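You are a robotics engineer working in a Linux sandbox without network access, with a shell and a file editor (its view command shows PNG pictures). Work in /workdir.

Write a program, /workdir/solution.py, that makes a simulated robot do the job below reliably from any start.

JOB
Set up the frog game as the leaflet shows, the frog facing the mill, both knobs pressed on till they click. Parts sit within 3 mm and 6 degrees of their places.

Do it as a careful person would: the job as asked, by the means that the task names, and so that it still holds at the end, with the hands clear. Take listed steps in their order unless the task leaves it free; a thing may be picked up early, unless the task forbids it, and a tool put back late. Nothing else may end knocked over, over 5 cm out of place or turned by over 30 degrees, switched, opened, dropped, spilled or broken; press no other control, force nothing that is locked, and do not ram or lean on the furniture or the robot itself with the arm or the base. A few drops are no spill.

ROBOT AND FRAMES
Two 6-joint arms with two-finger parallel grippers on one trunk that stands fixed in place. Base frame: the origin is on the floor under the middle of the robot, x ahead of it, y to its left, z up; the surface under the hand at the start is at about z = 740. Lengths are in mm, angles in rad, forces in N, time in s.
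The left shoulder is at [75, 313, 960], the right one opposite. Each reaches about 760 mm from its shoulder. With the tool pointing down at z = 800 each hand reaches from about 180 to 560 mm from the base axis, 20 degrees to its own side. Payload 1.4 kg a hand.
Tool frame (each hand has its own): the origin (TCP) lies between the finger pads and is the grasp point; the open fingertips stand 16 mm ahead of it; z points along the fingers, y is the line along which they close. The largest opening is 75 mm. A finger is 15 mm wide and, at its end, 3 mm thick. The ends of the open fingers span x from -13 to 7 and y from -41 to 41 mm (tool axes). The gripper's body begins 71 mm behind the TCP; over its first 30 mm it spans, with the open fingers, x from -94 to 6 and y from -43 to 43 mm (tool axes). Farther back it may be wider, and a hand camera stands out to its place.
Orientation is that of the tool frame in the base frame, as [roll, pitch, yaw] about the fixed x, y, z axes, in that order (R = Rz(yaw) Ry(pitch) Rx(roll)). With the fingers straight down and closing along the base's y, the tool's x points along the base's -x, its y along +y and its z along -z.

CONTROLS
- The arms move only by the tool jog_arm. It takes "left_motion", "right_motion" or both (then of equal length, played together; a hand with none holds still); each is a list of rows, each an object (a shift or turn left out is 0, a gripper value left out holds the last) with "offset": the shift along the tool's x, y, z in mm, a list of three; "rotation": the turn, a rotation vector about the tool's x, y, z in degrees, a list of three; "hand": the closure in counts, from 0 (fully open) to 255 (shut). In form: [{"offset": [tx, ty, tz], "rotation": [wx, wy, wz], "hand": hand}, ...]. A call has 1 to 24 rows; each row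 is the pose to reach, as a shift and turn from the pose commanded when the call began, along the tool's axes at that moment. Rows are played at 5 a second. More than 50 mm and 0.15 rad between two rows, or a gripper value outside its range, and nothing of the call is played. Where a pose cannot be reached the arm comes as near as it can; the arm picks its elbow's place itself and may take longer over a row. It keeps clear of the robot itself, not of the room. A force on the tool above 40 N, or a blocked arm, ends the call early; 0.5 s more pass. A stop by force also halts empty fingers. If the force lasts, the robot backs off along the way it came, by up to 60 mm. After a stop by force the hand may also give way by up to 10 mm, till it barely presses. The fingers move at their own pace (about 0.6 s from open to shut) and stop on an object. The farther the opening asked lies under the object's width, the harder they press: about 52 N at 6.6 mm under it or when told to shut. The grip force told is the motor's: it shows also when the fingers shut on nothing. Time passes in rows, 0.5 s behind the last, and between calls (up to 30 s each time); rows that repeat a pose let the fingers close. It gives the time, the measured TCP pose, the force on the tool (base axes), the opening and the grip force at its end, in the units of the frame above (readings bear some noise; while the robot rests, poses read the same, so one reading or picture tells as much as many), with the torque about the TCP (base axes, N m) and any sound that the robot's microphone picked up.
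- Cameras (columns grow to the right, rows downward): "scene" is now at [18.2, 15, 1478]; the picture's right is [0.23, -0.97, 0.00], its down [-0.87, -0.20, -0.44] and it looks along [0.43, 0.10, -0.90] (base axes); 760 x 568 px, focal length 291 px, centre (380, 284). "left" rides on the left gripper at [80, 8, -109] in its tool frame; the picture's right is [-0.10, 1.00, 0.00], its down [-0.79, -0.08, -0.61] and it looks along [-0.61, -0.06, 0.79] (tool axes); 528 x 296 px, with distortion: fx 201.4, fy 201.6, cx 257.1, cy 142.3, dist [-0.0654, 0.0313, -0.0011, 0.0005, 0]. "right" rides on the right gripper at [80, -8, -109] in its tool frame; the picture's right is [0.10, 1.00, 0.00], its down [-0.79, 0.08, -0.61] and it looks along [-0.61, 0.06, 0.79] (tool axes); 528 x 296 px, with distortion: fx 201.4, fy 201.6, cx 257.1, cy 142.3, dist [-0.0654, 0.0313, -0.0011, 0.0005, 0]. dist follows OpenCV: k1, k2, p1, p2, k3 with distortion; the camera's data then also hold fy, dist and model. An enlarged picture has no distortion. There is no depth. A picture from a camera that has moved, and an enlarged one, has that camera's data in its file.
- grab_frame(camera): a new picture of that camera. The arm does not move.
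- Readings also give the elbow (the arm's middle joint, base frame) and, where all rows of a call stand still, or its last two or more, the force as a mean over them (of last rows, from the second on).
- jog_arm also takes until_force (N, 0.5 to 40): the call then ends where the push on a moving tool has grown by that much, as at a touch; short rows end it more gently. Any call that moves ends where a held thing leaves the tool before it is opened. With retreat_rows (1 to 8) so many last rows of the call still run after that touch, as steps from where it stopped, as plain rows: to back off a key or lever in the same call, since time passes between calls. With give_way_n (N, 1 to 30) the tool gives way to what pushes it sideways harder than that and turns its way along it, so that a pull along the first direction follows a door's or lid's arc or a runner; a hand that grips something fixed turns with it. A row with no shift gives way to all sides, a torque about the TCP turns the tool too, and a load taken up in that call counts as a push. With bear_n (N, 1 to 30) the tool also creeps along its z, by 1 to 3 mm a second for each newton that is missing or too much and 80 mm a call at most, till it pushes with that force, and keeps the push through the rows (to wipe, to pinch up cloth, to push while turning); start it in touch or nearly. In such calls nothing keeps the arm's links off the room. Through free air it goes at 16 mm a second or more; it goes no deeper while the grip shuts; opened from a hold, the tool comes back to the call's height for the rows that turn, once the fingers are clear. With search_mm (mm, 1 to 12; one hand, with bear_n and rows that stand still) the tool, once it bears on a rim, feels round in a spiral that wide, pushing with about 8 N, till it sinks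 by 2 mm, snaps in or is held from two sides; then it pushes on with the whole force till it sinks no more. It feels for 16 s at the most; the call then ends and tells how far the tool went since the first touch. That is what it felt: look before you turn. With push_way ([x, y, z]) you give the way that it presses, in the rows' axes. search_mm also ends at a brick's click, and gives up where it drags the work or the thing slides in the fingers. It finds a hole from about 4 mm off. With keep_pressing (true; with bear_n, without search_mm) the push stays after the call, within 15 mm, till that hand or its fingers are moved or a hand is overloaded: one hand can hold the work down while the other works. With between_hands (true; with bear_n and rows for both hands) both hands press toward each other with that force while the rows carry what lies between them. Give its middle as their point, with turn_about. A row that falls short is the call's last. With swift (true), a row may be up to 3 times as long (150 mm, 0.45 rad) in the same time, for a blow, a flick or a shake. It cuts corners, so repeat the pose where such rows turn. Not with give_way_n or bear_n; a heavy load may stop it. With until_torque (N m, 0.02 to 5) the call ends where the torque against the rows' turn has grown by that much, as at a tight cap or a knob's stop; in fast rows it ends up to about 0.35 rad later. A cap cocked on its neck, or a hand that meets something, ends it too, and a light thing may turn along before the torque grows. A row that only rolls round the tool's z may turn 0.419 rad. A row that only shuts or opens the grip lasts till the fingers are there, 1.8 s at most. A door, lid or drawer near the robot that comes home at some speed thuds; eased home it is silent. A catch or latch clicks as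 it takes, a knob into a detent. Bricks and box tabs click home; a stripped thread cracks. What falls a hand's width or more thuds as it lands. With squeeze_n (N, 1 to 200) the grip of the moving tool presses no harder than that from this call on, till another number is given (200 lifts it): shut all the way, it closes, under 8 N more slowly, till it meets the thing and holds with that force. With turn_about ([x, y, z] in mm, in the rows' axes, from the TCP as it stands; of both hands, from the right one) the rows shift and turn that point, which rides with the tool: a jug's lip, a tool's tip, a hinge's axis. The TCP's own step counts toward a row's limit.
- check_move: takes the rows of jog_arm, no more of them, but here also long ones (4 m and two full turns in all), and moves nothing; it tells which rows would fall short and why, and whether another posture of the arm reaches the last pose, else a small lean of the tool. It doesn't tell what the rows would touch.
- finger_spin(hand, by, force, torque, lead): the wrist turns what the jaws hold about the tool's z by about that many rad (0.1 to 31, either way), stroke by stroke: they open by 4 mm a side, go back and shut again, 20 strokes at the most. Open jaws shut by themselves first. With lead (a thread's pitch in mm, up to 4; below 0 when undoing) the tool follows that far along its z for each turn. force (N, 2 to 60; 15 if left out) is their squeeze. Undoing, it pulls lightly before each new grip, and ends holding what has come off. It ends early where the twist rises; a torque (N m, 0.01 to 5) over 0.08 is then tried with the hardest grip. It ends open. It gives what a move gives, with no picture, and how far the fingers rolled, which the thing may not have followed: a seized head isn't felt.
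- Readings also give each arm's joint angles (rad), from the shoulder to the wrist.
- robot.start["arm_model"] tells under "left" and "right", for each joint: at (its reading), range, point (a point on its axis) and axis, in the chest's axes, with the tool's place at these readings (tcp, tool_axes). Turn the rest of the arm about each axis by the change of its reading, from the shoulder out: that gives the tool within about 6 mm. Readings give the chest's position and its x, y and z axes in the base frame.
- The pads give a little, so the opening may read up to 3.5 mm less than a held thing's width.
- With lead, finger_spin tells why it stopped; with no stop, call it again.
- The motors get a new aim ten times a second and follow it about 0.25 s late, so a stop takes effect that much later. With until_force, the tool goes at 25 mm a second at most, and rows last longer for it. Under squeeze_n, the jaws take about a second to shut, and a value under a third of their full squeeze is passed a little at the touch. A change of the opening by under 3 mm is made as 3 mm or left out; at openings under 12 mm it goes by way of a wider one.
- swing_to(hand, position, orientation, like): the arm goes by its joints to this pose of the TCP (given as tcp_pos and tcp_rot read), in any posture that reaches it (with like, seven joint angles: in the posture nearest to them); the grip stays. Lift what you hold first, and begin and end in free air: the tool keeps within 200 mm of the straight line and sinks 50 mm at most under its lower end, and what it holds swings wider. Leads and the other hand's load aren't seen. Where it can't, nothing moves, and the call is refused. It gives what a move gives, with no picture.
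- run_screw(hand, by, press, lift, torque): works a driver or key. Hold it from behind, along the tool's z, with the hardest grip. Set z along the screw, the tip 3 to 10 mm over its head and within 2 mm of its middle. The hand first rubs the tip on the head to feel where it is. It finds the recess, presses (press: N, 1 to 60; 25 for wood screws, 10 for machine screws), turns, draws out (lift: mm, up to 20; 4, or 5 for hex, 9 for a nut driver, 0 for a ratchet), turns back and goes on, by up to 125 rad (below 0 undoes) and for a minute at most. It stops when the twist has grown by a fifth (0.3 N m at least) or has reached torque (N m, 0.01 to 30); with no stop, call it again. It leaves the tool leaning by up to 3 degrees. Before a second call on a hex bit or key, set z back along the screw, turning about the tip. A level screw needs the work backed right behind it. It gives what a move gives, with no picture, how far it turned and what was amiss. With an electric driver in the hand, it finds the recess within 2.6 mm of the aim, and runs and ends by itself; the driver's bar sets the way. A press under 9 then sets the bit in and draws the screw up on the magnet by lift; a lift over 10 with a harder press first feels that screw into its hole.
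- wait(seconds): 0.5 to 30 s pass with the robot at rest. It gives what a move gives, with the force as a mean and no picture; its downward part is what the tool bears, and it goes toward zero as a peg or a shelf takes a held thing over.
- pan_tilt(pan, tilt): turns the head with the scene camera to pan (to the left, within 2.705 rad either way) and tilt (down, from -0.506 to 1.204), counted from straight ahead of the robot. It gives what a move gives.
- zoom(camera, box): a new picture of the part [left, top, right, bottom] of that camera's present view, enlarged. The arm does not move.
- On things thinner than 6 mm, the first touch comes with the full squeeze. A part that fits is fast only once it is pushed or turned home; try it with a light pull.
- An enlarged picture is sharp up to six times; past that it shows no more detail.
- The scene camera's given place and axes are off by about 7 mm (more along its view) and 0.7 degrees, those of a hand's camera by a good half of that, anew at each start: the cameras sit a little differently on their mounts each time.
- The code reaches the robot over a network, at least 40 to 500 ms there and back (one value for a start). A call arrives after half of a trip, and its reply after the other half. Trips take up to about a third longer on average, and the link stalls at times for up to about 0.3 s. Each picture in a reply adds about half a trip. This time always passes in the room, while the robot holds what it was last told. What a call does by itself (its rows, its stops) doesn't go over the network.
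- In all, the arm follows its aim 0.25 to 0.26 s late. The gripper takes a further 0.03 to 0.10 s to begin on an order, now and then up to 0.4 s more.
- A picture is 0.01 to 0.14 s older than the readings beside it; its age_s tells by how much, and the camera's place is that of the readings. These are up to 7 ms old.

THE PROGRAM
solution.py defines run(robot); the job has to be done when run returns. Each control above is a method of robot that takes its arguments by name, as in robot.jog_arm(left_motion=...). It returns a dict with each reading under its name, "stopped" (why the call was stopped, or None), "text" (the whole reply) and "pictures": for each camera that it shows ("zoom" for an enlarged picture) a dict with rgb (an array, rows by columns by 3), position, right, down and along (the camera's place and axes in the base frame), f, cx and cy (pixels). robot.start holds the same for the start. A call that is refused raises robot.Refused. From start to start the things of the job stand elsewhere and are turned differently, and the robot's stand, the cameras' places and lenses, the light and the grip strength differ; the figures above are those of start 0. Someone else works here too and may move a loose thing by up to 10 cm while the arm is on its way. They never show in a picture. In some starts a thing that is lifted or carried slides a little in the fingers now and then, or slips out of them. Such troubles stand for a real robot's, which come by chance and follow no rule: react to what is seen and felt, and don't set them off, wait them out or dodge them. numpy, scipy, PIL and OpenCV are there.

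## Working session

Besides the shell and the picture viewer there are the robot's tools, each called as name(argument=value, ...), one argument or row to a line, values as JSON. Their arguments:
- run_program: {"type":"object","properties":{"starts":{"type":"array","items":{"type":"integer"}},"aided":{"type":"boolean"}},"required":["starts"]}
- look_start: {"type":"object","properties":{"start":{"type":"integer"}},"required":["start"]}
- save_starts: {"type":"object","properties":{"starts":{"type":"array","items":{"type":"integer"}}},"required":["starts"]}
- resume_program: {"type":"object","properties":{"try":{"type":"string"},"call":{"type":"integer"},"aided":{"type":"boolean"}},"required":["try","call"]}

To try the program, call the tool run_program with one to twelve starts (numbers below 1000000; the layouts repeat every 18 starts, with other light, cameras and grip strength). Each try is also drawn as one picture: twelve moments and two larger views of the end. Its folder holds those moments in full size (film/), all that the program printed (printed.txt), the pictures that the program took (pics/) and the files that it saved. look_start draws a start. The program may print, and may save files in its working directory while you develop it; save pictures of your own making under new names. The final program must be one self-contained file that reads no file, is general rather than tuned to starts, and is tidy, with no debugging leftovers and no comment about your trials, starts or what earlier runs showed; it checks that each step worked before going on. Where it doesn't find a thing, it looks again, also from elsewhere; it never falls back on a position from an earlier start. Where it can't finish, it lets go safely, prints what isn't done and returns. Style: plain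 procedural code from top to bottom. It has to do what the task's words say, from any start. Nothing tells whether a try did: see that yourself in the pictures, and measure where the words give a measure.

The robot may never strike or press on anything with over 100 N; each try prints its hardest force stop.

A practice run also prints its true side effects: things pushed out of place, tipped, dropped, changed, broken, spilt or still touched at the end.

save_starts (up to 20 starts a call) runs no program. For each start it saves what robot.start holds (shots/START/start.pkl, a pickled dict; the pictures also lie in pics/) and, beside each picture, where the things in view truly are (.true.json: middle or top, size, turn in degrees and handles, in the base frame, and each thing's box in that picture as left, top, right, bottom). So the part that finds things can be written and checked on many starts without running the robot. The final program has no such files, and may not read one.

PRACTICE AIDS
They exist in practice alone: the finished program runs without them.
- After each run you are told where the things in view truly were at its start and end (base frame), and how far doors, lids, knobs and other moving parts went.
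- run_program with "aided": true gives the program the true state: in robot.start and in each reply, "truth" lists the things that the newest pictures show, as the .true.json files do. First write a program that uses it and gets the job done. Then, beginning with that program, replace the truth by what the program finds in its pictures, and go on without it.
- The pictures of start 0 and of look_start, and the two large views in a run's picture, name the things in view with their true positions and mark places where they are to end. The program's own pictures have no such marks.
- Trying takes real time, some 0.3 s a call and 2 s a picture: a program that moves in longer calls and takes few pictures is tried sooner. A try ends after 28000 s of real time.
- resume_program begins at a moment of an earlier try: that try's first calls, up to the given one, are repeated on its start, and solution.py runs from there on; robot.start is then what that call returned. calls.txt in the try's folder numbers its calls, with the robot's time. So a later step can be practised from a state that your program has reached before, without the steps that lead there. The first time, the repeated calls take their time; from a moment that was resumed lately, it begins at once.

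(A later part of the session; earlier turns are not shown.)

run_program(
  starts=[96,97,98,99,100,101,102,103,104,105,106,107],
)

```text
start 96: the program ran to its end; ended at 1318 s after 781 calls; force stops 0; side effects: none; picture: runs/035_start96/film.png
truly, at the start (base frame, mm): tall post middle [550.0, 440.0, 794.0], turned -119.0 degrees; short post middle [542.0, 391.0, 769.0], turned -110.0 degrees; tall post middle [483.0, 351.0, 794.0], turned -60.0 degrees; short post middle [482.0, 413.0, 769.0], turned -84.0 degrees; back panel middle [540.0, 310.0, 792.0], turned 0.0 degrees; side panel middle [540.0, 260.0, 784.0], turned 0.0 degrees; side panel middle [540.0, 210.0, 784.0], turned 0.0 degrees; cast frog middle [697.0, -275.0, 773.0], turned -82.0 degrees; mill frame middle [495.0, -282.0, 763.0], turned -118.0 degrees; paddle wheel middle [330.0, -224.0, 753.0], turned -105.0 degrees; bridge middle [689.0, -408.0, 767.0], turned -83.0 degrees; bridge middle [499.0, -398.0, 767.0], turned -79.0 degrees; post knob middle [573.0, -324.0, 754.0], turned -109.0 degrees; post knob middle [311.0, -369.0, 754.0], turned -50.0 degrees
truly, at the end (base frame, mm): tall post middle [652.0, 124.0, 812.0], turned 180.0 degrees; short post middle [448.0, 125.0, 787.0], turned 180.0 degrees; tall post middle [651.0, -160.0, 812.0], turned -90.0 degrees; short post middle [447.0, -159.0, 787.0], turned -180.0 degrees; back panel middle [651.0, -17.0, 821.0], turned -90.0 degrees; side panel middle [326.0, 573.0, 743.0], turned 12.0 degrees; side panel middle [549.0, -159.0, 813.0], turned 0.0 degrees; cast frog middle [697.0, -275.0, 773.0], turned -82.0 degrees; mill frame middle [495.0, -282.0, 763.0], turned -118.0 degrees; paddle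 wheel middle [386.0, -509.0, 753.0], turned 149.0 degrees; bridge middle [689.0, -408.0, 767.0], turned -83.0 degrees; bridge middle [499.0, -398.0, 767.0], turned -79.0 degrees; post knob middle [573.0, -324.0, 754.0], turned -109.0 degrees; post knob middle [311.0, -369.0, 754.0], turned -50.0 degrees
The frog game is set up.

start 97: the program ran to its end; ended at 1141 s after 729 calls; force stops 0; side effects: none; picture: runs/035_start97/film.png
truly, at the start (base frame, mm): tall post middle [575.0, 448.0, 794.0], turned -112.0 degrees; short post middle [362.0, 332.0, 769.0], turned -85.0 degrees; tall post middle [542.0, 367.0, 794.0], turned -107.0 degrees; short post middle [418.0, 430.0, 769.0], turned -94.0 degrees; back panel middle [540.0, 310.0, 792.0], turned 0.0 degrees; side panel middle [540.0, 260.0, 784.0], turned 0.0 degrees; side panel middle [540.0, 210.0, 784.0], turned 0.0 degrees; cast frog middle [613.0, -287.0, 773.0], turned -73.0 degrees; mill frame middle [478.0, -280.0, 763.0], turned -95.0 degrees; paddle wheel middle [361.0, -227.0, 753.0], turned -69.0 degrees; bridge middle [736.0, -356.0, 767.0], turned -111.0 degrees; bridge middle [580.0, -399.0, 767.0], turned -98.0 degrees; post knob middle [411.0, -304.0, 754.0], turned -63.0 degrees; post knob middle [488.0, -353.0, 754.0], turned -81.0 degrees
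truly, at the end (base frame, mm): tall post middle [652.0, 127.0, 812.0], turned -90.0 degrees; short post middle [447.0, -156.0, 787.0], turned 180.0 degrees; tall post middle [651.0, -157.0, 812.0], turned 179.0 degrees; short post middle [448.0, 128.0, 787.0], turned 0.0 degrees; back panel middle [357.0, -542.0, 743.0], turned -152.0 degrees; side panel middle [549.0, 128.0, 813.0], turned -1.0 degrees; side panel middle [548.0, -156.0, 813.0], turned 0.0 degrees; cast frog middle [613.0, -287.0, 773.0], turned -73.0 degrees; mill frame middle [478.0, -280.0, 763.0], turned -95.0 degrees; paddle wheel middle [361.0, -227.0, 753.0], turned -69.0 degrees; bridge middle [736.0, -356.0, 767.0], turned -111.0 degrees; bridge middle [580.0, -399.0, 767.0], turned -98.0 degrees; post knob middle [411.0, -304.0, 754.0], turned -63.0 degrees; post knob middle [488.0, -353.0, 754.0], turned -81.0 degrees
The frog game is set up.

start 98: the program ran to its end; ended at 855 s after 536 calls; force stops 0; side effects: none; picture: runs/035_start98/film.png
truly, at the start (base frame, mm): tall post middle [727.0, 298.0, 794.0], turned -62.0 degrees; short post middle [451.0, 344.0, 769.0], turned -74.0 degrees; tall post middle [662.0, 369.0, 794.0], turned -57.0 degrees; short post middle [325.0, 377.0, 769.0], turned -53.0 degrees; back panel middle [540.0, 310.0, 792.0], turned 0.0 degrees; side panel middle [540.0, 260.0, 784.0], turned 0.0 degrees; side panel middle [540.0, 210.0, 784.0], turned 0.0 degrees; cast frog middle [670.0, -276.0, 773.0], turned -103.0 degrees; mill frame middle [580.0, -290.0, 763.0], turned -113.0 degrees; paddle wheel middle [412.0, -228.0, 753.0], turned -88.0 degrees; bridge middle [673.0, -400.0, 767.0], turned -90.0 degrees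; bridge middle [587.0, -377.0, 767.0], turned -58.0 degrees; post knob middle [512.0, -301.0, 754.0], turned -99.0 degrees; post knob middle [440.0, -460.0, 754.0], turned -91.0 degrees
truly, at the end (base frame, mm): tall post middle [649.0, -157.0, 812.0], turned 180.0 degrees; short post middle [445.0, -157.0, 787.0], turned -90.0 degrees; tall post middle [651.0, 127.0, 812.0], turned -90.0 degrees; short post middle [447.0, 127.0, 787.0], turned 180.0 degrees; back panel middle [650.0, -16.0, 821.0], turned -90.0 degrees; side panel middle [548.0, 127.0, 813.0], turned 0.0 degrees; side panel middle [548.0, -157.0, 813.0], turned 0.0 degrees; cast frog middle [670.0, -276.0, 773.0], turned -103.0 degrees; mill frame middle [580.0, -290.0, 763.0], turned -113.0 degrees; paddle wheel middle [412.0, -228.0, 753.0], turned -88.0 degrees; bridge middle [673.0, -400.0, 767.0], turned -90.0 degrees; bridge middle [587.0, -377.0, 767.0], turned -58.0 degrees; post knob middle [512.0, -301.0, 754.0], turned -99.0 degrees; post knob middle [440.0, -460.0, 754.0], turned -91.0 degrees
The frog game is set up.

start 99: the program ran to its end; ended at 806 s after 615 calls; force stops 0; side effects: none; picture: runs/035_start99/film.png
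truly, at the start (base frame, mm): tall post middle [608.0, 370.0, 794.0], turned -116.0 degrees; short post middle [461.0, 368.0, 769.0], turned -102.0 degrees; tall post middle [637.0, 435.0, 794.0], turned -95.0 degrees; short post middle [320.0, 318.0, 769.0], turned -101.0 degrees; back panel middle [540.0, 310.0, 792.0], turned 0.0 degrees; side panel middle [540.0, 260.0, 784.0], turned 0.0 degrees; side panel middle [540.0, 210.0, 784.0], turned 0.0 degrees; cast frog middle [660.0, -245.0, 773.0], turned -98.0 degrees; mill frame middle [550.0, -234.0, 763.0], turned -85.0 degrees; paddle wheel middle [346.0, -187.0, 753.0], turned -62.0 degrees; bridge middle [698.0, -344.0, 767.0], turned -134.0 degrees; bridge middle [543.0, -373.0, 767.0], turned -57.0 degrees; post knob middle [341.0, -335.0, 754.0], turned -100.0 degrees; post knob middle [468.0, -415.0, 754.0], turned -119.0 degrees
truly, at the end (base frame, mm): tall post middle [652.0, -157.0, 812.0], turned 180.0 degrees; short post middle [449.0, 127.0, 787.0], turned 90.0 degrees; tall post middle [653.0, 127.0, 812.0], turned -90.0 degrees; short post middle [448.0, -157.0, 787.0], turned 180.0 degrees; back panel middle [652.0, -16.0, 821.0], turned -90.0 degrees; side panel middle [551.0, 127.0, 813.0], turned 0.0 degrees; side panel middle [550.0, -157.0, 813.0], turned 0.0 degrees; cast frog middle [660.0, -245.0, 773.0], turned -98.0 degrees; mill frame middle [550.0, -234.0, 763.0], turned -85.0 degrees; paddle wheel middle [383.0, -504.0, 753.0], turned -34.0 degrees; bridge middle [698.0, -344.0, 767.0], turned -134.0 degrees; bridge middle [543.0, -373.0, 767.0], turned -57.0 degrees; post knob middle [341.0, -335.0, 754.0], turned -100.0 degrees; post knob middle [468.0, -415.0, 754.0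], turned -119.0 degrees
The frog game is set up.

start 100: the program ran to its end; ended at 745 s after 562 calls; force stops 0; side effects: none; picture: runs/035_start100/film.png
truly, at the start (base frame, mm): tall post middle [729.0, 373.0, 794.0], turned -58.0 degrees; short post middle [372.0, 348.0, 769.0], turned -120.0 degrees; tall post middle [629.0, 411.0, 794.0], turned -54.0 degrees; short post middle [473.0, 447.0, 769.0], turned -118.0 degrees; back panel middle [540.0, 310.0, 792.0], turned 0.0 degrees; side panel middle [540.0, 260.0, 784.0], turned 0.0 degrees; side panel middle [540.0, 210.0, 784.0], turned 0.0 degrees; cast frog middle [687.0, -242.0, 773.0], turned -82.0 degrees; mill frame middle [523.0, -235.0, 763.0], turned -118.0 degrees; paddle wheel middle [386.0, -239.0, 753.0], turned -97.0 degrees; bridge middle [620.0, -383.0, 767.0], turned -59.0 degrees; bridge middle [517.0, -360.0, 767.0], turned -117.0 degrees; post knob middle [425.0, -316.0, 754.0], turned -89.0 degrees; post knob middle [357.0, -408.0, 754.0], turned -123.0 degrees
truly, at the end (base frame, mm): tall post middle [653.0, -157.0, 812.0], turned 180.0 degrees; short post middle [449.0, -157.0, 787.0], turned -180.0 degrees; tall post middle [652.0, 128.0, 812.0], turned -90.0 degrees; short post middle [447.0, 127.0, 787.0], turned -180.0 degrees; back panel middle [652.0, -13.0, 821.0], turned -90.0 degrees; side panel middle [548.0, 127.0, 813.0], turned 0.0 degrees; side panel middle [550.0, -157.0, 813.0], turned 0.0 degrees; cast frog middle [687.0, -242.0, 773.0], turned -82.0 degrees; mill frame middle [523.0, -235.0, 763.0], turned -118.0 degrees; paddle wheel middle [386.0, -239.0, 753.0], turned -97.0 degrees; bridge middle [620.0, -383.0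, 767.0], turned -59.0 degrees; bridge middle [517.0, -360.0, 767.0], turned -117.0 degrees; post knob middle [425.0, -316.0, 754.0], turned -89.0 degrees; post knob middle [357.0, -408.0, 754.0], turned -123.0 degrees
The frog game is set up.

start 101: the program ran to its end; ended at 1307 s after 749 calls; force stops 0; side effects: none; picture: runs/035_start101/film.png
truly, at the start (base frame, mm): tall post middle [700.0, 276.0, 794.0], turned -66.0 degrees; short post middle [432.0, 348.0, 769.0], turned -73.0 degrees; tall post middle [643.0, 344.0, 794.0], turned -89.0 degrees; short post middle [443.0, 452.0, 769.0], turned -107.0 degrees; back panel middle [540.0, 310.0, 792.0], turned 0.0 degrees; side panel middle [540.0, 260.0, 784.0], turned 0.0 degrees; side panel middle [540.0, 210.0, 784.0], turned 0.0 degrees; cast frog middle [633.0, -252.0, 773.0], turned -64.0 degrees; mill frame middle [509.0, -269.0, 763.0], turned -126.0 degrees; paddle wheel middle [390.0, -158.0, 753.0], turned -76.0 degrees; bridge middle [750.0, -291.0, 767.0], turned -128.0 degrees; bridge middle [575.0, -422.0, 767.0], turned -102.0 degrees; post knob middle [314.0, -262.0, 754.0], turned -96.0 degrees; post knob middle [516.0, -405.0, 754.0], turned -77.0 degrees
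truly, at the end (base frame, mm): tall post middle [650.0, -156.0, 812.0], turned 180.0 degrees; short post middle [446.0, -156.0, 787.0], turned 0.0 degrees; tall post middle [651.0, 128.0, 812.0], turned -90.0 degrees; short post middle [447.0, 128.0, 787.0], turned 180.0 degrees; back panel middle [383.0, 493.0, 743.0], turned 57.0 degrees; side panel middle [549.0, 128.0, 813.0], turned 0.0 degrees; side panel middle [548.0, -156.0, 813.0], turned 0.0 degrees; cast frog middle [633.0, -252.0, 773.0], turned -64.0 degrees; mill frame middle [509.0, -269.0, 763.0], turned -126.0 degrees; paddle wheel middle [427.0, -235.0, 753.0], turned -164.0 degrees; bridge middle [750.0, -291.0, 767.0], turned -128.0 degrees; bridge middle [575.0, -422.0, 767.0], turned -102.0 degrees; post knob middle [314.0, -262.0, 754.0], turned -96.0 degrees; post knob middle [516.0, -405.0, 754.0], turned -77.0 degrees
The frog game is set up.

start 102: the program ran to its end; ended at 679 s after 557 calls; force stops 0; side effects: none; picture: runs/035_start102/film.png
truly, at the start (base frame, mm): tall post middle [628.0, 446.0, 794.0], turned -104.0 degrees; short post middle [420.0, 349.0, 769.0], turned -116.0 degrees; tall post middle [564.0, 380.0, 794.0], turned -89.0 degrees; short post middle [349.0, 270.0, 769.0], turned -53.0 degrees; back panel middle [540.0, 310.0, 792.0], turned 0.0 degrees; side panel middle [540.0, 260.0, 784.0], turned 0.0 degrees; side panel middle [540.0, 210.0, 784.0], turned 0.0 degrees; cast frog middle [765.0, -166.0, 773.0], turned -108.0 degrees; mill frame middle [629.0, -290.0, 763.0], turned -105.0 degrees; paddle wheel middle [428.0, -250.0, 753.0], turned -78.0 degrees; bridge middle [737.0, -260.0, 767.0], turned -118.0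 degrees; bridge middle [508.0, -284.0, 767.0], turned -120.0 degrees; post knob middle [474.0, -363.0, 754.0], turned -67.0 degrees; post knob middle [326.0, -284.0, 754.0], turned -101.0 degrees; game board middle [550.0, -15.0, 757.0], turned -90.0 degrees
truly, at the end (base frame, mm): tall post middle [653.0, 127.0, 812.0], turned -90.0 degrees; short post middle [449.0, 127.0, 787.0], turned -180.0 degrees; tall post middle [652.0, -157.0, 812.0], turned 180.0 degrees; short post middle [448.0, -157.0, 787.0], turned 180.0 degrees; back panel middle [652.0, -15.0, 821.0], turned -90.0 degrees; side panel middle [550.0, 127.0, 813.0], turned 0.0 degrees; side panel middle [549.0, -157.0, 813.0], turned 0.0 degrees; cast frog middle [765.0, -166.0, 773.0], turned -108.0 degrees; mill frame middle [629.0, -290.0, 763.0], turned -105.0 degrees; paddle wheel middle [428.0, -250.0, 753.0], turned -78.0 degrees; bridge middle [737.0, -260.0, 767.0], turned -118.0 degrees; bridge middle [508.0, -284.0, 767.0], turned -120.0 degrees; post knob middle [474.0, -363.0, 754.0], turned -67.0 degrees; post knob middle [326.0, -284.0, 754.0], turned -101.0 degrees
The frog game is set up.

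start 103: the program ran to its end; ended at 801 s after 607 calls; force stops 0; side effects: none; picture: runs/035_start103/film.png
truly, at the start (base frame, mm): tall post middle [589.0, 450.0, 794.0], turned -92.0 degrees; short post middle [557.0, 374.0, 769.0], turned -61.0 degrees; tall post middle [632.0, 362.0, 794.0], turned -98.0 degrees; short post middle [398.0, 408.0, 769.0], turned -52.0 degrees; back panel middle [540.0, 310.0, 792.0], turned 0.0 degrees; side panel middle [540.0, 260.0, 784.0], turned 0.0 degrees; side panel middle [540.0, 210.0, 784.0], turned 0.0 degrees; cast frog middle [641.0, -268.0, 773.0], turned -58.0 degrees; mill frame middle [489.0, -271.0, 763.0], turned -87.0 degrees; paddle wheel middle [347.0, -155.0, 753.0], turned -69.0 degrees; bridge middle [748.0, -389.0, 767.0], turned -116.0 degrees; bridge middle [546.0, -249.0, 767.0], turned -91.0 degrees; post knob middle [420.0, -256.0, 754.0], turned -76.0 degrees; post knob middle [302.0, -306.0, 754.0], turned -84.0 degrees; game board middle [550.0, -15.0, 757.0], turned -90.0 degrees
truly, at the end (base frame, mm): tall post middle [652.0, 129.0, 812.0], turned -90.0 degrees; short post middle [447.0, 129.0, 787.0], turned 180.0 degrees; tall post middle [651.0, -155.0, 812.0], turned 180.0 degrees; short post middle [447.0, -155.0, 787.0], turned 179.0 degrees; back panel middle [651.0, -13.0, 821.0], turned -90.0 degrees; side panel middle [550.0, 129.0, 813.0], turned 0.0 degrees; side panel middle [549.0, -155.0, 813.0], turned 0.0 degrees; cast frog middle [641.0, -268.0, 773.0], turned -58.0 degrees; mill frame middle [489.0, -271.0, 763.0], turned -87.0 degrees; paddle wheel middle [344.0, 514.0, 753.0], turned 37.0 degrees; bridge middle [748.0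, -389.0, 767.0], turned -116.0 degrees; bridge middle [546.0, -249.0, 767.0], turned -91.0 degrees; post knob middle [420.0, -256.0, 754.0], turned -76.0 degrees; post knob middle [302.0, -306.0, 754.0], turned -84.0 degrees
The frog game is set up.

start 104: the program ran to its end; ended at 831 s after 608 calls; force stops 0; side effects: none; picture: runs/035_start104/film.png
truly, at the start (base frame, mm): tall post middle [675.0, 417.0, 794.0], turned -80.0 degrees; short post middle [370.0, 346.0, 769.0], turned -104.0 degrees; tall post middle [610.0, 369.0, 794.0], turned -97.0 degrees; short post middle [548.0, 392.0, 769.0], turned -84.0 degrees; back panel middle [540.0, 310.0, 792.0], turned 0.0 degrees; side panel middle [540.0, 260.0, 784.0], turned 0.0 degrees; side panel middle [540.0, 210.0, 784.0], turned 0.0 degrees; cast frog middle [632.0, -288.0, 773.0], turned -53.0 degrees; mill frame middle [489.0, -239.0, 763.0], turned -69.0 degrees; paddle wheel middle [344.0, -182.0, 753.0], turned -79.0 degrees; bridge middle [655.0, -413.0, 767.0], turned -101.0 degrees; bridge middle [510.0, -411.0, 767.0], turned -82.0 degrees; post knob middle [380.0, -375.0, 754.0], turned -60.0 degrees; post knob middle [332.0, -407.0, 754.0], turned -90.0 degrees
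truly, at the end (base frame, mm): tall post middle [652.0, 128.0, 812.0], turned -90.0 degrees; short post middle [449.0, -157.0, 787.0], turned -180.0 degrees; tall post middle [653.0, -156.0, 812.0], turned -180.0 degrees; short post middle [448.0, 127.0, 787.0], turned -180.0 degrees; back panel middle [652.0, -15.0, 821.0], turned -90.0 degrees; side panel middle [550.0, 128.0, 813.0], turned 0.0 degrees; side panel middle [550.0, -156.0, 813.0], turned 0.0 degrees; cast frog middle [632.0, -288.0, 773.0], turned -53.0 degrees; mill frame middle [489.0, -239.0, 763.0], turned -69.0 degrees; paddle wheel middle [377.0, -517.0, 753.0], turned 144.0 degrees; bridge middle [655.0, -413.0, 767.0], turned -101.0 degrees; bridge middle [510.0, -411.0, 767.0], turned -82.0 degrees; post knob middle [380.0, -375.0, 754.0], turned -60.0 degrees; post knob middle [332.0, -407.0, 754.0], turned -90.0 degrees
The frog game is set up.

start 105: the program ran to its end; ended at 871 s after 648 calls; force stops 0; side effects: none; picture: runs/035_start105/film.png
truly, at the start (base frame, mm): tall post middle [615.0, 419.0, 794.0], turned -97.0 degrees; short post middle [416.0, 347.0, 769.0], turned -107.0 degrees; tall post middle [685.0, 266.0, 794.0], turned -57.0 degrees; short post middle [492.0, 365.0, 769.0], turned -63.0 degrees; back panel middle [540.0, 310.0, 792.0], turned 0.0 degrees; side panel middle [540.0, 260.0, 784.0], turned 0.0 degrees; side panel middle [540.0, 210.0, 784.0], turned 0.0 degrees; cast frog middle [639.0, -288.0, 773.0], turned -83.0 degrees; mill frame middle [521.0, -255.0, 763.0], turned -125.0 degrees; paddle wheel middle [363.0, -261.0, 753.0], turned -52.0 degrees; bridge middle [633.0, -381.0, 767.0], turned -89.0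 degrees; bridge middle [544.0, -369.0, 767.0], turned -55.0 degrees; post knob middle [362.0, -369.0, 754.0], turned -84.0 degrees; post knob middle [427.0, -350.0, 754.0], turned -79.0 degrees
truly, at the end (base frame, mm): tall post middle [652.0, 127.0, 812.0], turned -90.0 degrees; short post middle [449.0, -156.0, 787.0], turned 89.0 degrees; tall post middle [653.0, -157.0, 812.0], turned -180.0 degrees; short post middle [448.0, 127.0, 787.0], turned 90.0 degrees; back panel middle [652.0, -14.0, 821.0], turned -90.0 degrees; side panel middle [549.0, 127.0, 813.0], turned 0.0 degrees; side panel middle [550.0, -157.0, 813.0], turned 0.0 degrees; cast frog middle [639.0, -288.0, 773.0], turned -83.0 degrees; mill frame middle [521.0, -255.0, 763.0], turned -125.0 degrees; paddle wheel middle [363.0, -261.0, 753.0], turned -52.0 degrees; bridge middle [633.0, -381.0, 767.0], turned -89.0 degrees; bridge middle [544.0, -369.0, 767.0], turned -55.0 degrees; post knob middle [362.0, -369.0, 754.0], turned -84.0 degrees; post knob middle [427.0, -350.0, 754.0], turned -79.0 degrees
The frog game is set up.

start 106: the program ran to its end; ended at 703 s after 614 calls; force stops 0; side effects: none; picture: runs/035_start106/film.png
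truly, at the start (base frame, mm): tall post middle [636.0, 432.0, 794.0], turned -94.0 degrees; short post middle [360.0, 370.0, 769.0], turned -112.0 degrees; tall post middle [537.0, 401.0, 794.0], turned -77.0 degrees; short post middle [503.0, 462.0, 769.0], turned -108.0 degrees; back panel middle [540.0, 310.0, 792.0], turned 0.0 degrees; side panel middle [540.0, 260.0, 784.0], turned 0.0 degrees; side panel middle [540.0, 210.0, 784.0], turned 0.0 degrees; cast frog middle [630.0, -250.0, 773.0], turned -68.0 degrees; mill frame middle [508.0, -248.0, 763.0], turned -112.0 degrees; paddle wheel middle [417.0, -262.0, 753.0], turned -75.0 degrees; bridge middle [763.0, -292.0, 767.0], turned -90.0 degrees; bridge middle [544.0, -360.0, 767.0], turned -73.0 degrees; post knob middle [364.0, -369.0, 754.0], turned -96.0 degrees; post knob middle [546.0, -441.0, 754.0], turned -109.0 degrees
truly, at the end (base frame, mm): tall post middle [647.0, 129.0, 812.0], turned -90.0 degrees; short post middle [444.0, -157.0, 787.0], turned -180.0 degrees; tall post middle [648.0, -156.0, 812.0], turned -180.0 degrees; short post middle [443.0, 127.0, 787.0], turned 180.0 degrees; back panel middle [647.0, -15.0, 821.0], turned -90.0 degrees; side panel middle [545.0, 128.0, 813.0], turned 1.0 degrees; side panel middle [545.0, -157.0, 813.0], turned 0.0 degrees; cast frog middle [630.0, -250.0, 773.0], turned -68.0 degrees; mill frame middle [508.0, -248.0, 763.0], turned -112.0 degrees; paddle wheel middle [417.0, -262.0, 753.0], turned -75.0 degrees; bridge middle [763.0, -292.0, 767.0], turned -90.0 degrees; bridge middle [544.0, -360.0, 767.0], turned -73.0 degrees; post knob middle [364.0, -369.0, 754.0], turned -96.0 degrees; post knob middle [546.0, -441.0, 754.0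], turned -109.0 degrees
The frog game is set up.

start 107: the program ran to its end; ended at 684 s after 538 calls; force stops 0; side effects: none; picture: runs/035_start107/film.png
truly, at the start (base frame, mm): tall post middle [651.0, 402.0, 794.0], turned -84.0 degrees; short post middle [605.0, 397.0, 769.0], turned -85.0 degrees; tall post middle [692.0, 358.0, 794.0], turned -107.0 degrees; short post middle [293.0, 379.0, 769.0], turned -107.0 degrees; back panel middle [540.0, 310.0, 792.0], turned 0.0 degrees; side panel middle [540.0, 260.0, 784.0], turned 0.0 degrees; side panel middle [540.0, 210.0, 784.0], turned 0.0 degrees; cast frog middle [626.0, -283.0, 773.0], turned -53.0 degrees; mill frame middle [520.0, -286.0, 763.0], turned -89.0 degrees; paddle wheel middle [379.0, -278.0, 753.0], turned -75.0 degrees; bridge middle [642.0, -371.0, 767.0], turned -123.0 degrees; bridge middle [558.0, -402.0, 767.0], turned -81.0 degrees; post knob middle [435.0, -349.0, 754.0], turned -114.0 degrees; post knob middle [504.0, -377.0, 754.0], turned -64.0 degrees
truly, at the end (base frame, mm): tall post middle [651.0, 126.0, 812.0], turned -90.0 degrees; short post middle [447.0, 127.0, 787.0], turned 180.0 degrees; tall post middle [650.0, -158.0, 812.0], turned 180.0 degrees; short post middle [446.0, -158.0, 787.0], turned 90.0 degrees; back panel middle [650.0, -15.0, 821.0], turned -90.0 degrees; side panel middle [548.0, 127.0, 813.0], turned 0.0 degrees; side panel middle [547.0, -157.0, 813.0], turned 0.0 degrees; cast frog middle [626.0, -283.0, 773.0], turned -53.0 degrees; mill frame middle [520.0, -286.0, 763.0], turned -89.0 degrees; paddle wheel middle [379.0, -278.0, 753.0], turned -75.0 degrees; bridge middle [642.0, -371.0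, 767.0], turned -123.0 degrees; bridge middle [558.0, -402.0, 767.0], turned -81.0 degrees; post knob middle [435.0, -349.0, 754.0], turned -114.0 degrees; post knob middle [504.0, -377.0, 754.0], turned -64.0 degrees
The frog game is set up.
```

```bash
cd /workdir; cp final_034.py solution.py; python dev/sum.py 035 | sed 's/: .*SP[0-9]*~\? BP/: BP/' | sed 's/\(\([A-Za-z][A-Za-z][0-9]\+ \)\{3\}\)\([A-Za-z][A-Za-z][0-9]\+ \)\+/\1.. /g' | cut -c1-300
```

```text
96: BP76~ SP61~ SP17~[DROP@507] SP29[left arm has no free way@538] [lost side@550] SP7 SP16 SP19 .. END () 1316.90
97: BP18~[DROP@350] BP47[moved@394] BP1[moved@410] BP7 BP13 BP19 .. SP55~ SP59~ pu29 END () 1139.60
98: BP71~ SP19~[DROP@367] SP59~ SP70~ pu26 END () 853.70
99: BP22~[DROP@301] BP123 SP81~ SP59~ pu32 END () 806.00
100: BP17~[DROP@290] BP68~ SP74~ SP18~[DROP@459] SP59~ pu32 END () 744.70
101: BP18~[DROP@315] BP7 BP17 BP22 .. SP60~ SP61~ pu32 END () 1305.60
102: BP18~[DROP@298] BP78~ SP76~ SP59~ pu30 END () 678.70
103: BP65~ SP18~[DROP@376] SP62[left arm has no free way@423][in recovery left arm has no free way@423] SP62~ SP63~ pu26 END () 800.80
104: BP19~[DROP@317] BP17~[DROP@339] BP92 SP78~ SP53~ pu27 END () 830.80
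105: BP99~ SP18~[DROP@388] SP11~[moved@404] SP9~[moved@416] SP9~[moved@428] SP9~[moved@440] SP9~[moved@452] SP23~[side panel sits askew in hand@471] SP4~[moved@487] SP64~ SP55~ pu32 END () 870.50
106: BP67~ SP69~ SP17~[DROP@439] SP137~ pu26 END () 703.00
107: BP19~[DROP@281] BP84~ SP67~ SP64~ pu26 END () 683.60
```

```bash
cd /workdir
cat dev/lv.sh; sh dev/lv.sh 035_start96 507 552 | cut -c1-190 | head -40
```

```text
# lv.sh RUN_startS lo hi : log lines without the routine ones
awk -v a=$2 -v b=$3 '$1>=a && $1<=b' /workdir/runs/$1/log.txt | grep -v "${4:-stops so far: [0-9][^|]*$\|settled\|follow\|CHECK\|sight\|corners\|slide\|newness}" | sed 's/  */ /g; s/\[ /[/g; s/ \]/]/g; s/\. / /g; s/rivals.*//' | cut -c1-${5:-170}
507 SETBACK CHAOS: the held thing left the tool 
513 fit look_closer tall post 0.93 0 ((s 0.93 150)) [0.4 0.3 0 0 -0.2 -0.1] 
514 fit look_closer short post 0.97 0 ((s 0.97 150)) [-0.2 0.3 0 0 -0 -0.2] 
515 confirm scene 1 side panel 0.17 [486.6 205.9 745.] up [0 0 10.] 
516 confirm scene 1 side panel 0.18 [490.3 204.1 745.] up [0 0 10.] 
517 confirm scene 1 side panel 0.25 [488.2 205.7 745.] up [0 0 10.] 
518 confirm scene 1 side panel 0.81 [473.2 191.3 773.9] up [-2 -9.8 -0.1] 
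518 STEP side panel at [0 142.] 2
518 watch left 125 [5.3 147 80.5] [5.3 -3.7 -7.6]
523 fit inspect side panel 0.86 0 ((s 0.80 150) (l 0.92 150)) [5 2.9 -8.5 0.4 -0.5 0.] 
523 confirm left 2 side panel 0.86 [478.2 194.2 765.4] up [-1.9 -9.8 -0.] 
525 fit look_closer side panel 0.86 0 ((l 0.91 150) (s 0.80 150)) [0.4 0 -0.7 0.1 -0 0.] 
526 PLAN side panel left 6.22 True 40.45 [-88.2 -6.8 19.8] [3.3 9.4 0.4] (62.45) True
529 fit come_to side panel 0.93 0 ((l 0.93 150)) [1.4 1.6 0.9 -0.4 -0 0.3] 
532 fit come_to side panel 0.92 0 ((l 0.92 150)) [-0.7 -1.7 0.3 -0.3 -0.1 -0.2] 
535 grasp 41.10 40.45
538 fit measure_hold side panel 0.77 0 ((l 0.93 119) (s 0.62 138)) [-1.2 0 0.2 -0.2 -0 -0.6] 
538 hold [1.1 0.1 -0.4 0.3 -0 0.5]
538 HANDOVER side panel 4.35 [360.5 -127.9 880.8] [8.6 -1.3 -4.9] [-2.6 3.5 -9.] [-4 0 47.9] 6.00
538 SETBACK the left arm has no free way 
550 fit look_closer side panel 0.00 0 ((s 0.00 150)) [0 0 0 0 0 0.] 
550 lost side panel 0.04 1.00
551 confirm scene 1 side panel 0.31 [603.7 431.5 745.] up [0 0 10.] 
552 confirm scene 1 side panel 0.31 [605.4 431.5 745.] up [0 0 10.] 
```

```bash
cd /workdir; sh dev/lv.sh 035_start97 350 412 | cut -c1-190 | head -40
```

```text
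350 SETBACK CHAOS: the held thing left the tool 
356 fit look_closer tall post 0.93 0 ((s 0.93 150)) [0.6 -0.5 0 -0 -0.1 0.3] 
357 fit look_closer tall post 0.93 0 ((s 0.93 150)) [0.4 0.3 0 0 -0.1 -0.] 
358 confirm scene 1 back panel 0.36 [541.9 324.6 745.] up [0.1 -0 10.] 
359 confirm scene 1 back panel 0.34 [532 324.7 745.] up [0.1 -0 10.] 
360 confirm scene 1 back panel 0.74 [542.7 308.4 780.3] up [-9.3 -0.1 -3.7] 
360 STEP back panel at [102 0.] 2
360 watch left 134 [-108.1 100.8 43.5] [7.3 3.4 -6.]
364 fit inspect back panel 0.85 0 ((s 0.73 150) (l 0.97 150)) [2.7 1.9 -4.5 0.2 0.2 0.2] 
364 confirm left 2 back panel 0.85 [545.4 310.3 775.8] up [-9.3 -0.1 -3.7] 
366 fit look_closer back panel 0.84 0 ((s 0.72 150) (l 0.96 150)) [0.6 0.2 -0.5 0 0 0.] 
367 PLAN back panel right 8.12 True 6 [0 120.3 7.9] [0 -0.7 10.] (28) True
371 fit come_to back panel 0.96 0 ((r 0.96 90)) [0.2 0.3 -0.1 -0 0.1 -1.1] 
375 fit come_to back panel 0.84 0 ((r 0.84 90)) [-1 0.5 0.3 -0.1 -0 0.1] 
377 grasp 5.20 6
380 fit measure_hold back panel 0.80 0 ((s 0.74 150) (r 0.93 59)) [-1.4 -1.5 0.2 -0.3 0.1 0.6] 
380 hold [-1.2 0.5 -1.6 -0.3 -0.6 -0.2]
380 HANDOVER back panel 4.46 [423.7 -144.3 1007.] [6.3 7.8 0.1] [0.2 -9.5 -3.] [-0 59 73.9] 6
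384 fit measure_hold back panel 0.76 0 ((s 0.76 150) (r 0.77 83)) [-0.1 -3 -2.3 0 0.6 -0.2] 
384 hold [2.6 1.2 -2.4 -0.2 0.4 0.4]
384 HANDOVER back panel 4.47 [423.6 -147.3 1004.7] [6.3 7.8 0.1] [0.1 -9.5 -3.] [-0 59 73.9] 6
388 fit measure_hold back panel 0.76 0 ((s 0.75 150) (r 0.79 83)) [0.2 -0.2 -0.7 0 0.1 0.1] 
388 hold [0.5 0.5 -0.1 -0.1 -0 0.1]
391 fit come_to back panel 0.86 0 ((l 0.86 150)) [11.3 -5.4 3.4 -0.9 0.5 4.3] 
394 fit come_to back panel 0.80 1 ((l 0.84 150)) [10.4 -8.2 8.7 -4 1.4 3.5] 
394 SETBACK the back panel is no longer where it was seen 
407 HEARD thud
409 STEP back panel at [102 0.] 3
410 fit look_closer back panel 0.18 1 ((s 0.22 150)) [0 0 0 0 0 0.] 
410 SETBACK the back panel is no longer where it was seen 
```

```bash
cd /workdir && ls && cmp solution.py final_034.py && echo same
```

```text
dev
final_034.py
pics
runs
shots
solution.py
src
src_014
src_018
src_019
src_020
src_021
src_023
src_028
src_030
src_033
src_034
src_mid
start0
same
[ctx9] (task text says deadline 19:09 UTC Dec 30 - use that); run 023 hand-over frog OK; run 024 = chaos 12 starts
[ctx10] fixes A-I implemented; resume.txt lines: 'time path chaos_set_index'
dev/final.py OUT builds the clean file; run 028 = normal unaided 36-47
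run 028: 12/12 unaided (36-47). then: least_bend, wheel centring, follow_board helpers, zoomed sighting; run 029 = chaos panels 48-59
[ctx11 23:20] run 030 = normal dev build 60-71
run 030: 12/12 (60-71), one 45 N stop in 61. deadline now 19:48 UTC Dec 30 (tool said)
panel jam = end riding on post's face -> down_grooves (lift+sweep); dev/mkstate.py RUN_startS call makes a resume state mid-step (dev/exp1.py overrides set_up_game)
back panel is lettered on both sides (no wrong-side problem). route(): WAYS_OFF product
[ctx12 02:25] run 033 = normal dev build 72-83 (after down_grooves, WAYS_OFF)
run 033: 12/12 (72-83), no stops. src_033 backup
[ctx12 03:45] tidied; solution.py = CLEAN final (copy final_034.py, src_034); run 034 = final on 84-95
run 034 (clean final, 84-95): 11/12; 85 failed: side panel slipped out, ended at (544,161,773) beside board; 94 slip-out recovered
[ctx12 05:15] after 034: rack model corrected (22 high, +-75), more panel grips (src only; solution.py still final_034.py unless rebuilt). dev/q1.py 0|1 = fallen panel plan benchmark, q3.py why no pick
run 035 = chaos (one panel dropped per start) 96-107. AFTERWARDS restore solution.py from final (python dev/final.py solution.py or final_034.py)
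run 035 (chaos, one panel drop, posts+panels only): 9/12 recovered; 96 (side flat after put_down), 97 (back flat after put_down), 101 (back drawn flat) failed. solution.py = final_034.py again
```

```bash
cd /workdir && diff -r src src_034 | head -80; wc -l src/*.py; grep -n "^def " src/g_plan.py src/i_handle.py src/z_run.py
```

```text
diff -r src/b_parts.py src_034/b_parts.py
154,155d153
<     grips += [((0, y, z), X, 6, 6) for y, z in itertools.product((-122, 122), (12, 40, 68))]
<     grips += [((0, y, 12), X, 6, 6) for y in (-80, -30, 30, 80)]
162,163c160
<     grips += [((x, 0, z), Y, 6, 3) for x, z in ((62, 64), (82, 66), (83, 40), (82, 12), (45, 12), (0, 12), (-45, 12), (-82, 20))]
<     grips += [((x, y, 30 + 0.116 * x), Z - 0.116 * X, 60 + 0.23 * x, 6) for x in (-85, -70, -45, -20, 5) for y in (-3.7, 3.7)]
---
>     grips += [((x, y, 30 + 0.116 * x), Z - 0.116 * X, 60 + 0.23 * x, 6) for x in (-70, -45, -20) for y in (-3.7, 3.7)]
175,176c172,173
< RACK = solid([box((x - 12, x + 12), ends, (0, 22)) for x in (-60, 60) for ends in ((-75, -54), (-46, -4), (4, 46), (54, 75))]
<              + [box((-48, 48), (y - 5, y + 5), (0, SLOT_FLOOR)) for y in (-70, 70)], 4)
---
> RACK = solid([box((x - 12, x + 12), ends, (0, 27)) for x in (-60, 60) for ends in ((-78, -54), (-46, -4), (4, 46), (54, 78))]
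>              + [box((-48, 48), (y - 6, y + 6), (0, SLOT_FLOOR)) for y in (-68, 68)], 4)
diff -r src/i_handle.py src_034/i_handle.py
189c189
<         enter(hand, shifted(frame, 22 * Z), shifted(frame, 7 * Z), ORIGIN, [shift * across for shift in (0, 2, -2, 4, -4)])
---
>         enter(hand, shifted(frame, 27 * Z), shifted(frame, 12 * Z), ORIGIN, [shift * across for shift in (0, 2, -2, 4, -4)])
   179 src/a_geo.py
   179 src/b_parts.py
   247 src/c_vis.py
   137 src/d_kin.py
   145 src/e_arm.py
   490 src/f_see.py
   498 src/g_plan.py
   144 src/h_board.py
   502 src/i_handle.py
   137 src/y_dev.py
   118 src/z_run.py
  2776 total
src/g_plan.py:11:def obstacles(but=None):
src/g_plan.py:21:def clearance(points, bodies, enough=25.0, floor=TABLE):
src/g_plan.py:34:def way_off(hand, joints, back, rise, inward):
src/g_plan.py:42:def route(hand, goal, opening):
src/g_plan.py:77:def travel(hand, tool, opening=None):
src/g_plan.py:96:def park(hand):
src/g_plan.py:102:def insight(view, part, frame, others):
src/g_plan.py:110:def view_from(hand, tool):
src/g_plan.py:114:def lookouts(hand, spot):
src/g_plan.py:125:def watch(hand, part, scenes, postures=()):
src/g_plan.py:160:def inspect(part):
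src/g_plan.py:176:def search():
src/g_plan.py:204:def holds_of(name):
src/g_plan.py:217:def station(part, holds, poses, rise, slack_needed, skews=(0,), room=2.5):
src/g_plan.py:242:def way_out(hand, tool, width, own, bodies, needed):
src/g_plan.py:265:def checked(place, side, hold):
src/g_plan.py:278:def cheapest(places):
src/g_plan.py:285:def best_move(places, limit=np.inf):
src/g_plan.py:301:def free_spots(part, avoid=()):
src/g_plan.py:318:def table_poses(kind, spots, rests):
src/g_plan.py:322:def rack_poses(part):
src/g_plan.py:329:def tipped_rests(kind):
src/g_plan.py:337:def pick_station(part, holds):
src/g_plan.py:349:def by_way_of(start, poses, end, limit=np.inf):
src/g_plan.py:361:def unlike_moves(place, hand, most=14):
src/g_plan.py:374:def tools_in_air(hand):
src/g_plan.py:382:def plan_meeting(part, giving, takings):
src/g_plan.py:407:def by_both_hands(start, end):
src/g_plan.py:417:def plan_move(part, target, rise):
src/g_plan.py:438:def plan_aside(part, avoid=()):
src/g_plan.py:445:def touches_on(part, hand, bodies):
src/g_plan.py:465:def plan_draw(part):
src/g_plan.py:488:def landing(hand, poses, rise, twins=True):
src/i_handle.py:4:def holds_something(hand):
src/i_handle.py:9:def measure_hold(hand, watched=True):
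src/i_handle.py:34:def lift_for(hand, frame):
src/i_handle.py:41:def come_to(part, plan):
src/i_handle.py:67:def grasp(part, plan):
src/i_handle.py:87:def take(part, plan):
src/i_handle.py:103:def hand_over(giver, takings):
src/i_handle.py:126:def draw_near(part):
src/i_handle.py:147:def tool_for(hand, frame):
src/i_handle.py:151:def bring(hand, frame, points, within=1.0):
src/i_handle.py:157:def lead(hand, steps, point=ORIGIN, pace=3.0):
src/i_handle.py:162:def let_go(hand, end):
src/i_handle.py:171:def back_off(hand):
src/i_handle.py:179:def set_down(hand, end, sure=True):
src/i_handle.py:199:def hover(hand, frame):
src/i_handle.py:210:def look_again(hand):
src/i_handle.py:219:def poise(hand, frame, points, within=1.0):
src/i_handle.py:232:def miss_of(hand, frame, point=ORIGIN):
src/i_handle.py:237:def tilted(rim, foot, corner, shares, back=0.0, depth=0.0, twist=0.0):
src/i_handle.py:243:def best_corners(hand, rim):
src/i_handle.py:255:def without_lift(hand, force, point):
src/i_handle.py:263:def sink(hand, target, step, force, wiggle):
src/i_handle.py:279:def into_socket(hand, target):
src/i_handle.py:313:def enter(hand, above, below, point, nudges):
src/i_handle.py:330:def into_forks(hand, target):
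src/i_handle.py:347:def down_grooves(hand, target, across):
src/i_handle.py:356:def into_grooves(hand, target):
src/i_handle.py:379:def press_home(hand, seat):
src/i_handle.py:394:def onto_peg(hand, target):
src/i_handle.py:420:def underlies(lower, spot, name, place):
src/i_handle.py:425:def choose_part(name, place):
src/i_handle.py:443:def work_on(name, place):
src/i_handle.py:487:def fetch_board():
src/z_run.py:7:def spots_to_leave(part):
src/z_run.py:18:def put_down(hand):
src/z_run.py:29:def lower_in_place(hand):
src/z_run.py:41:def recover():
src/z_run.py:61:def can_follow(name, place):
src/z_run.py:65:def place_in_line(name):
src/z_run.py:71:def next_step(tries):
src/z_run.py:92:def set_up_game():
src/z_run.py:111:def main(robot):
```

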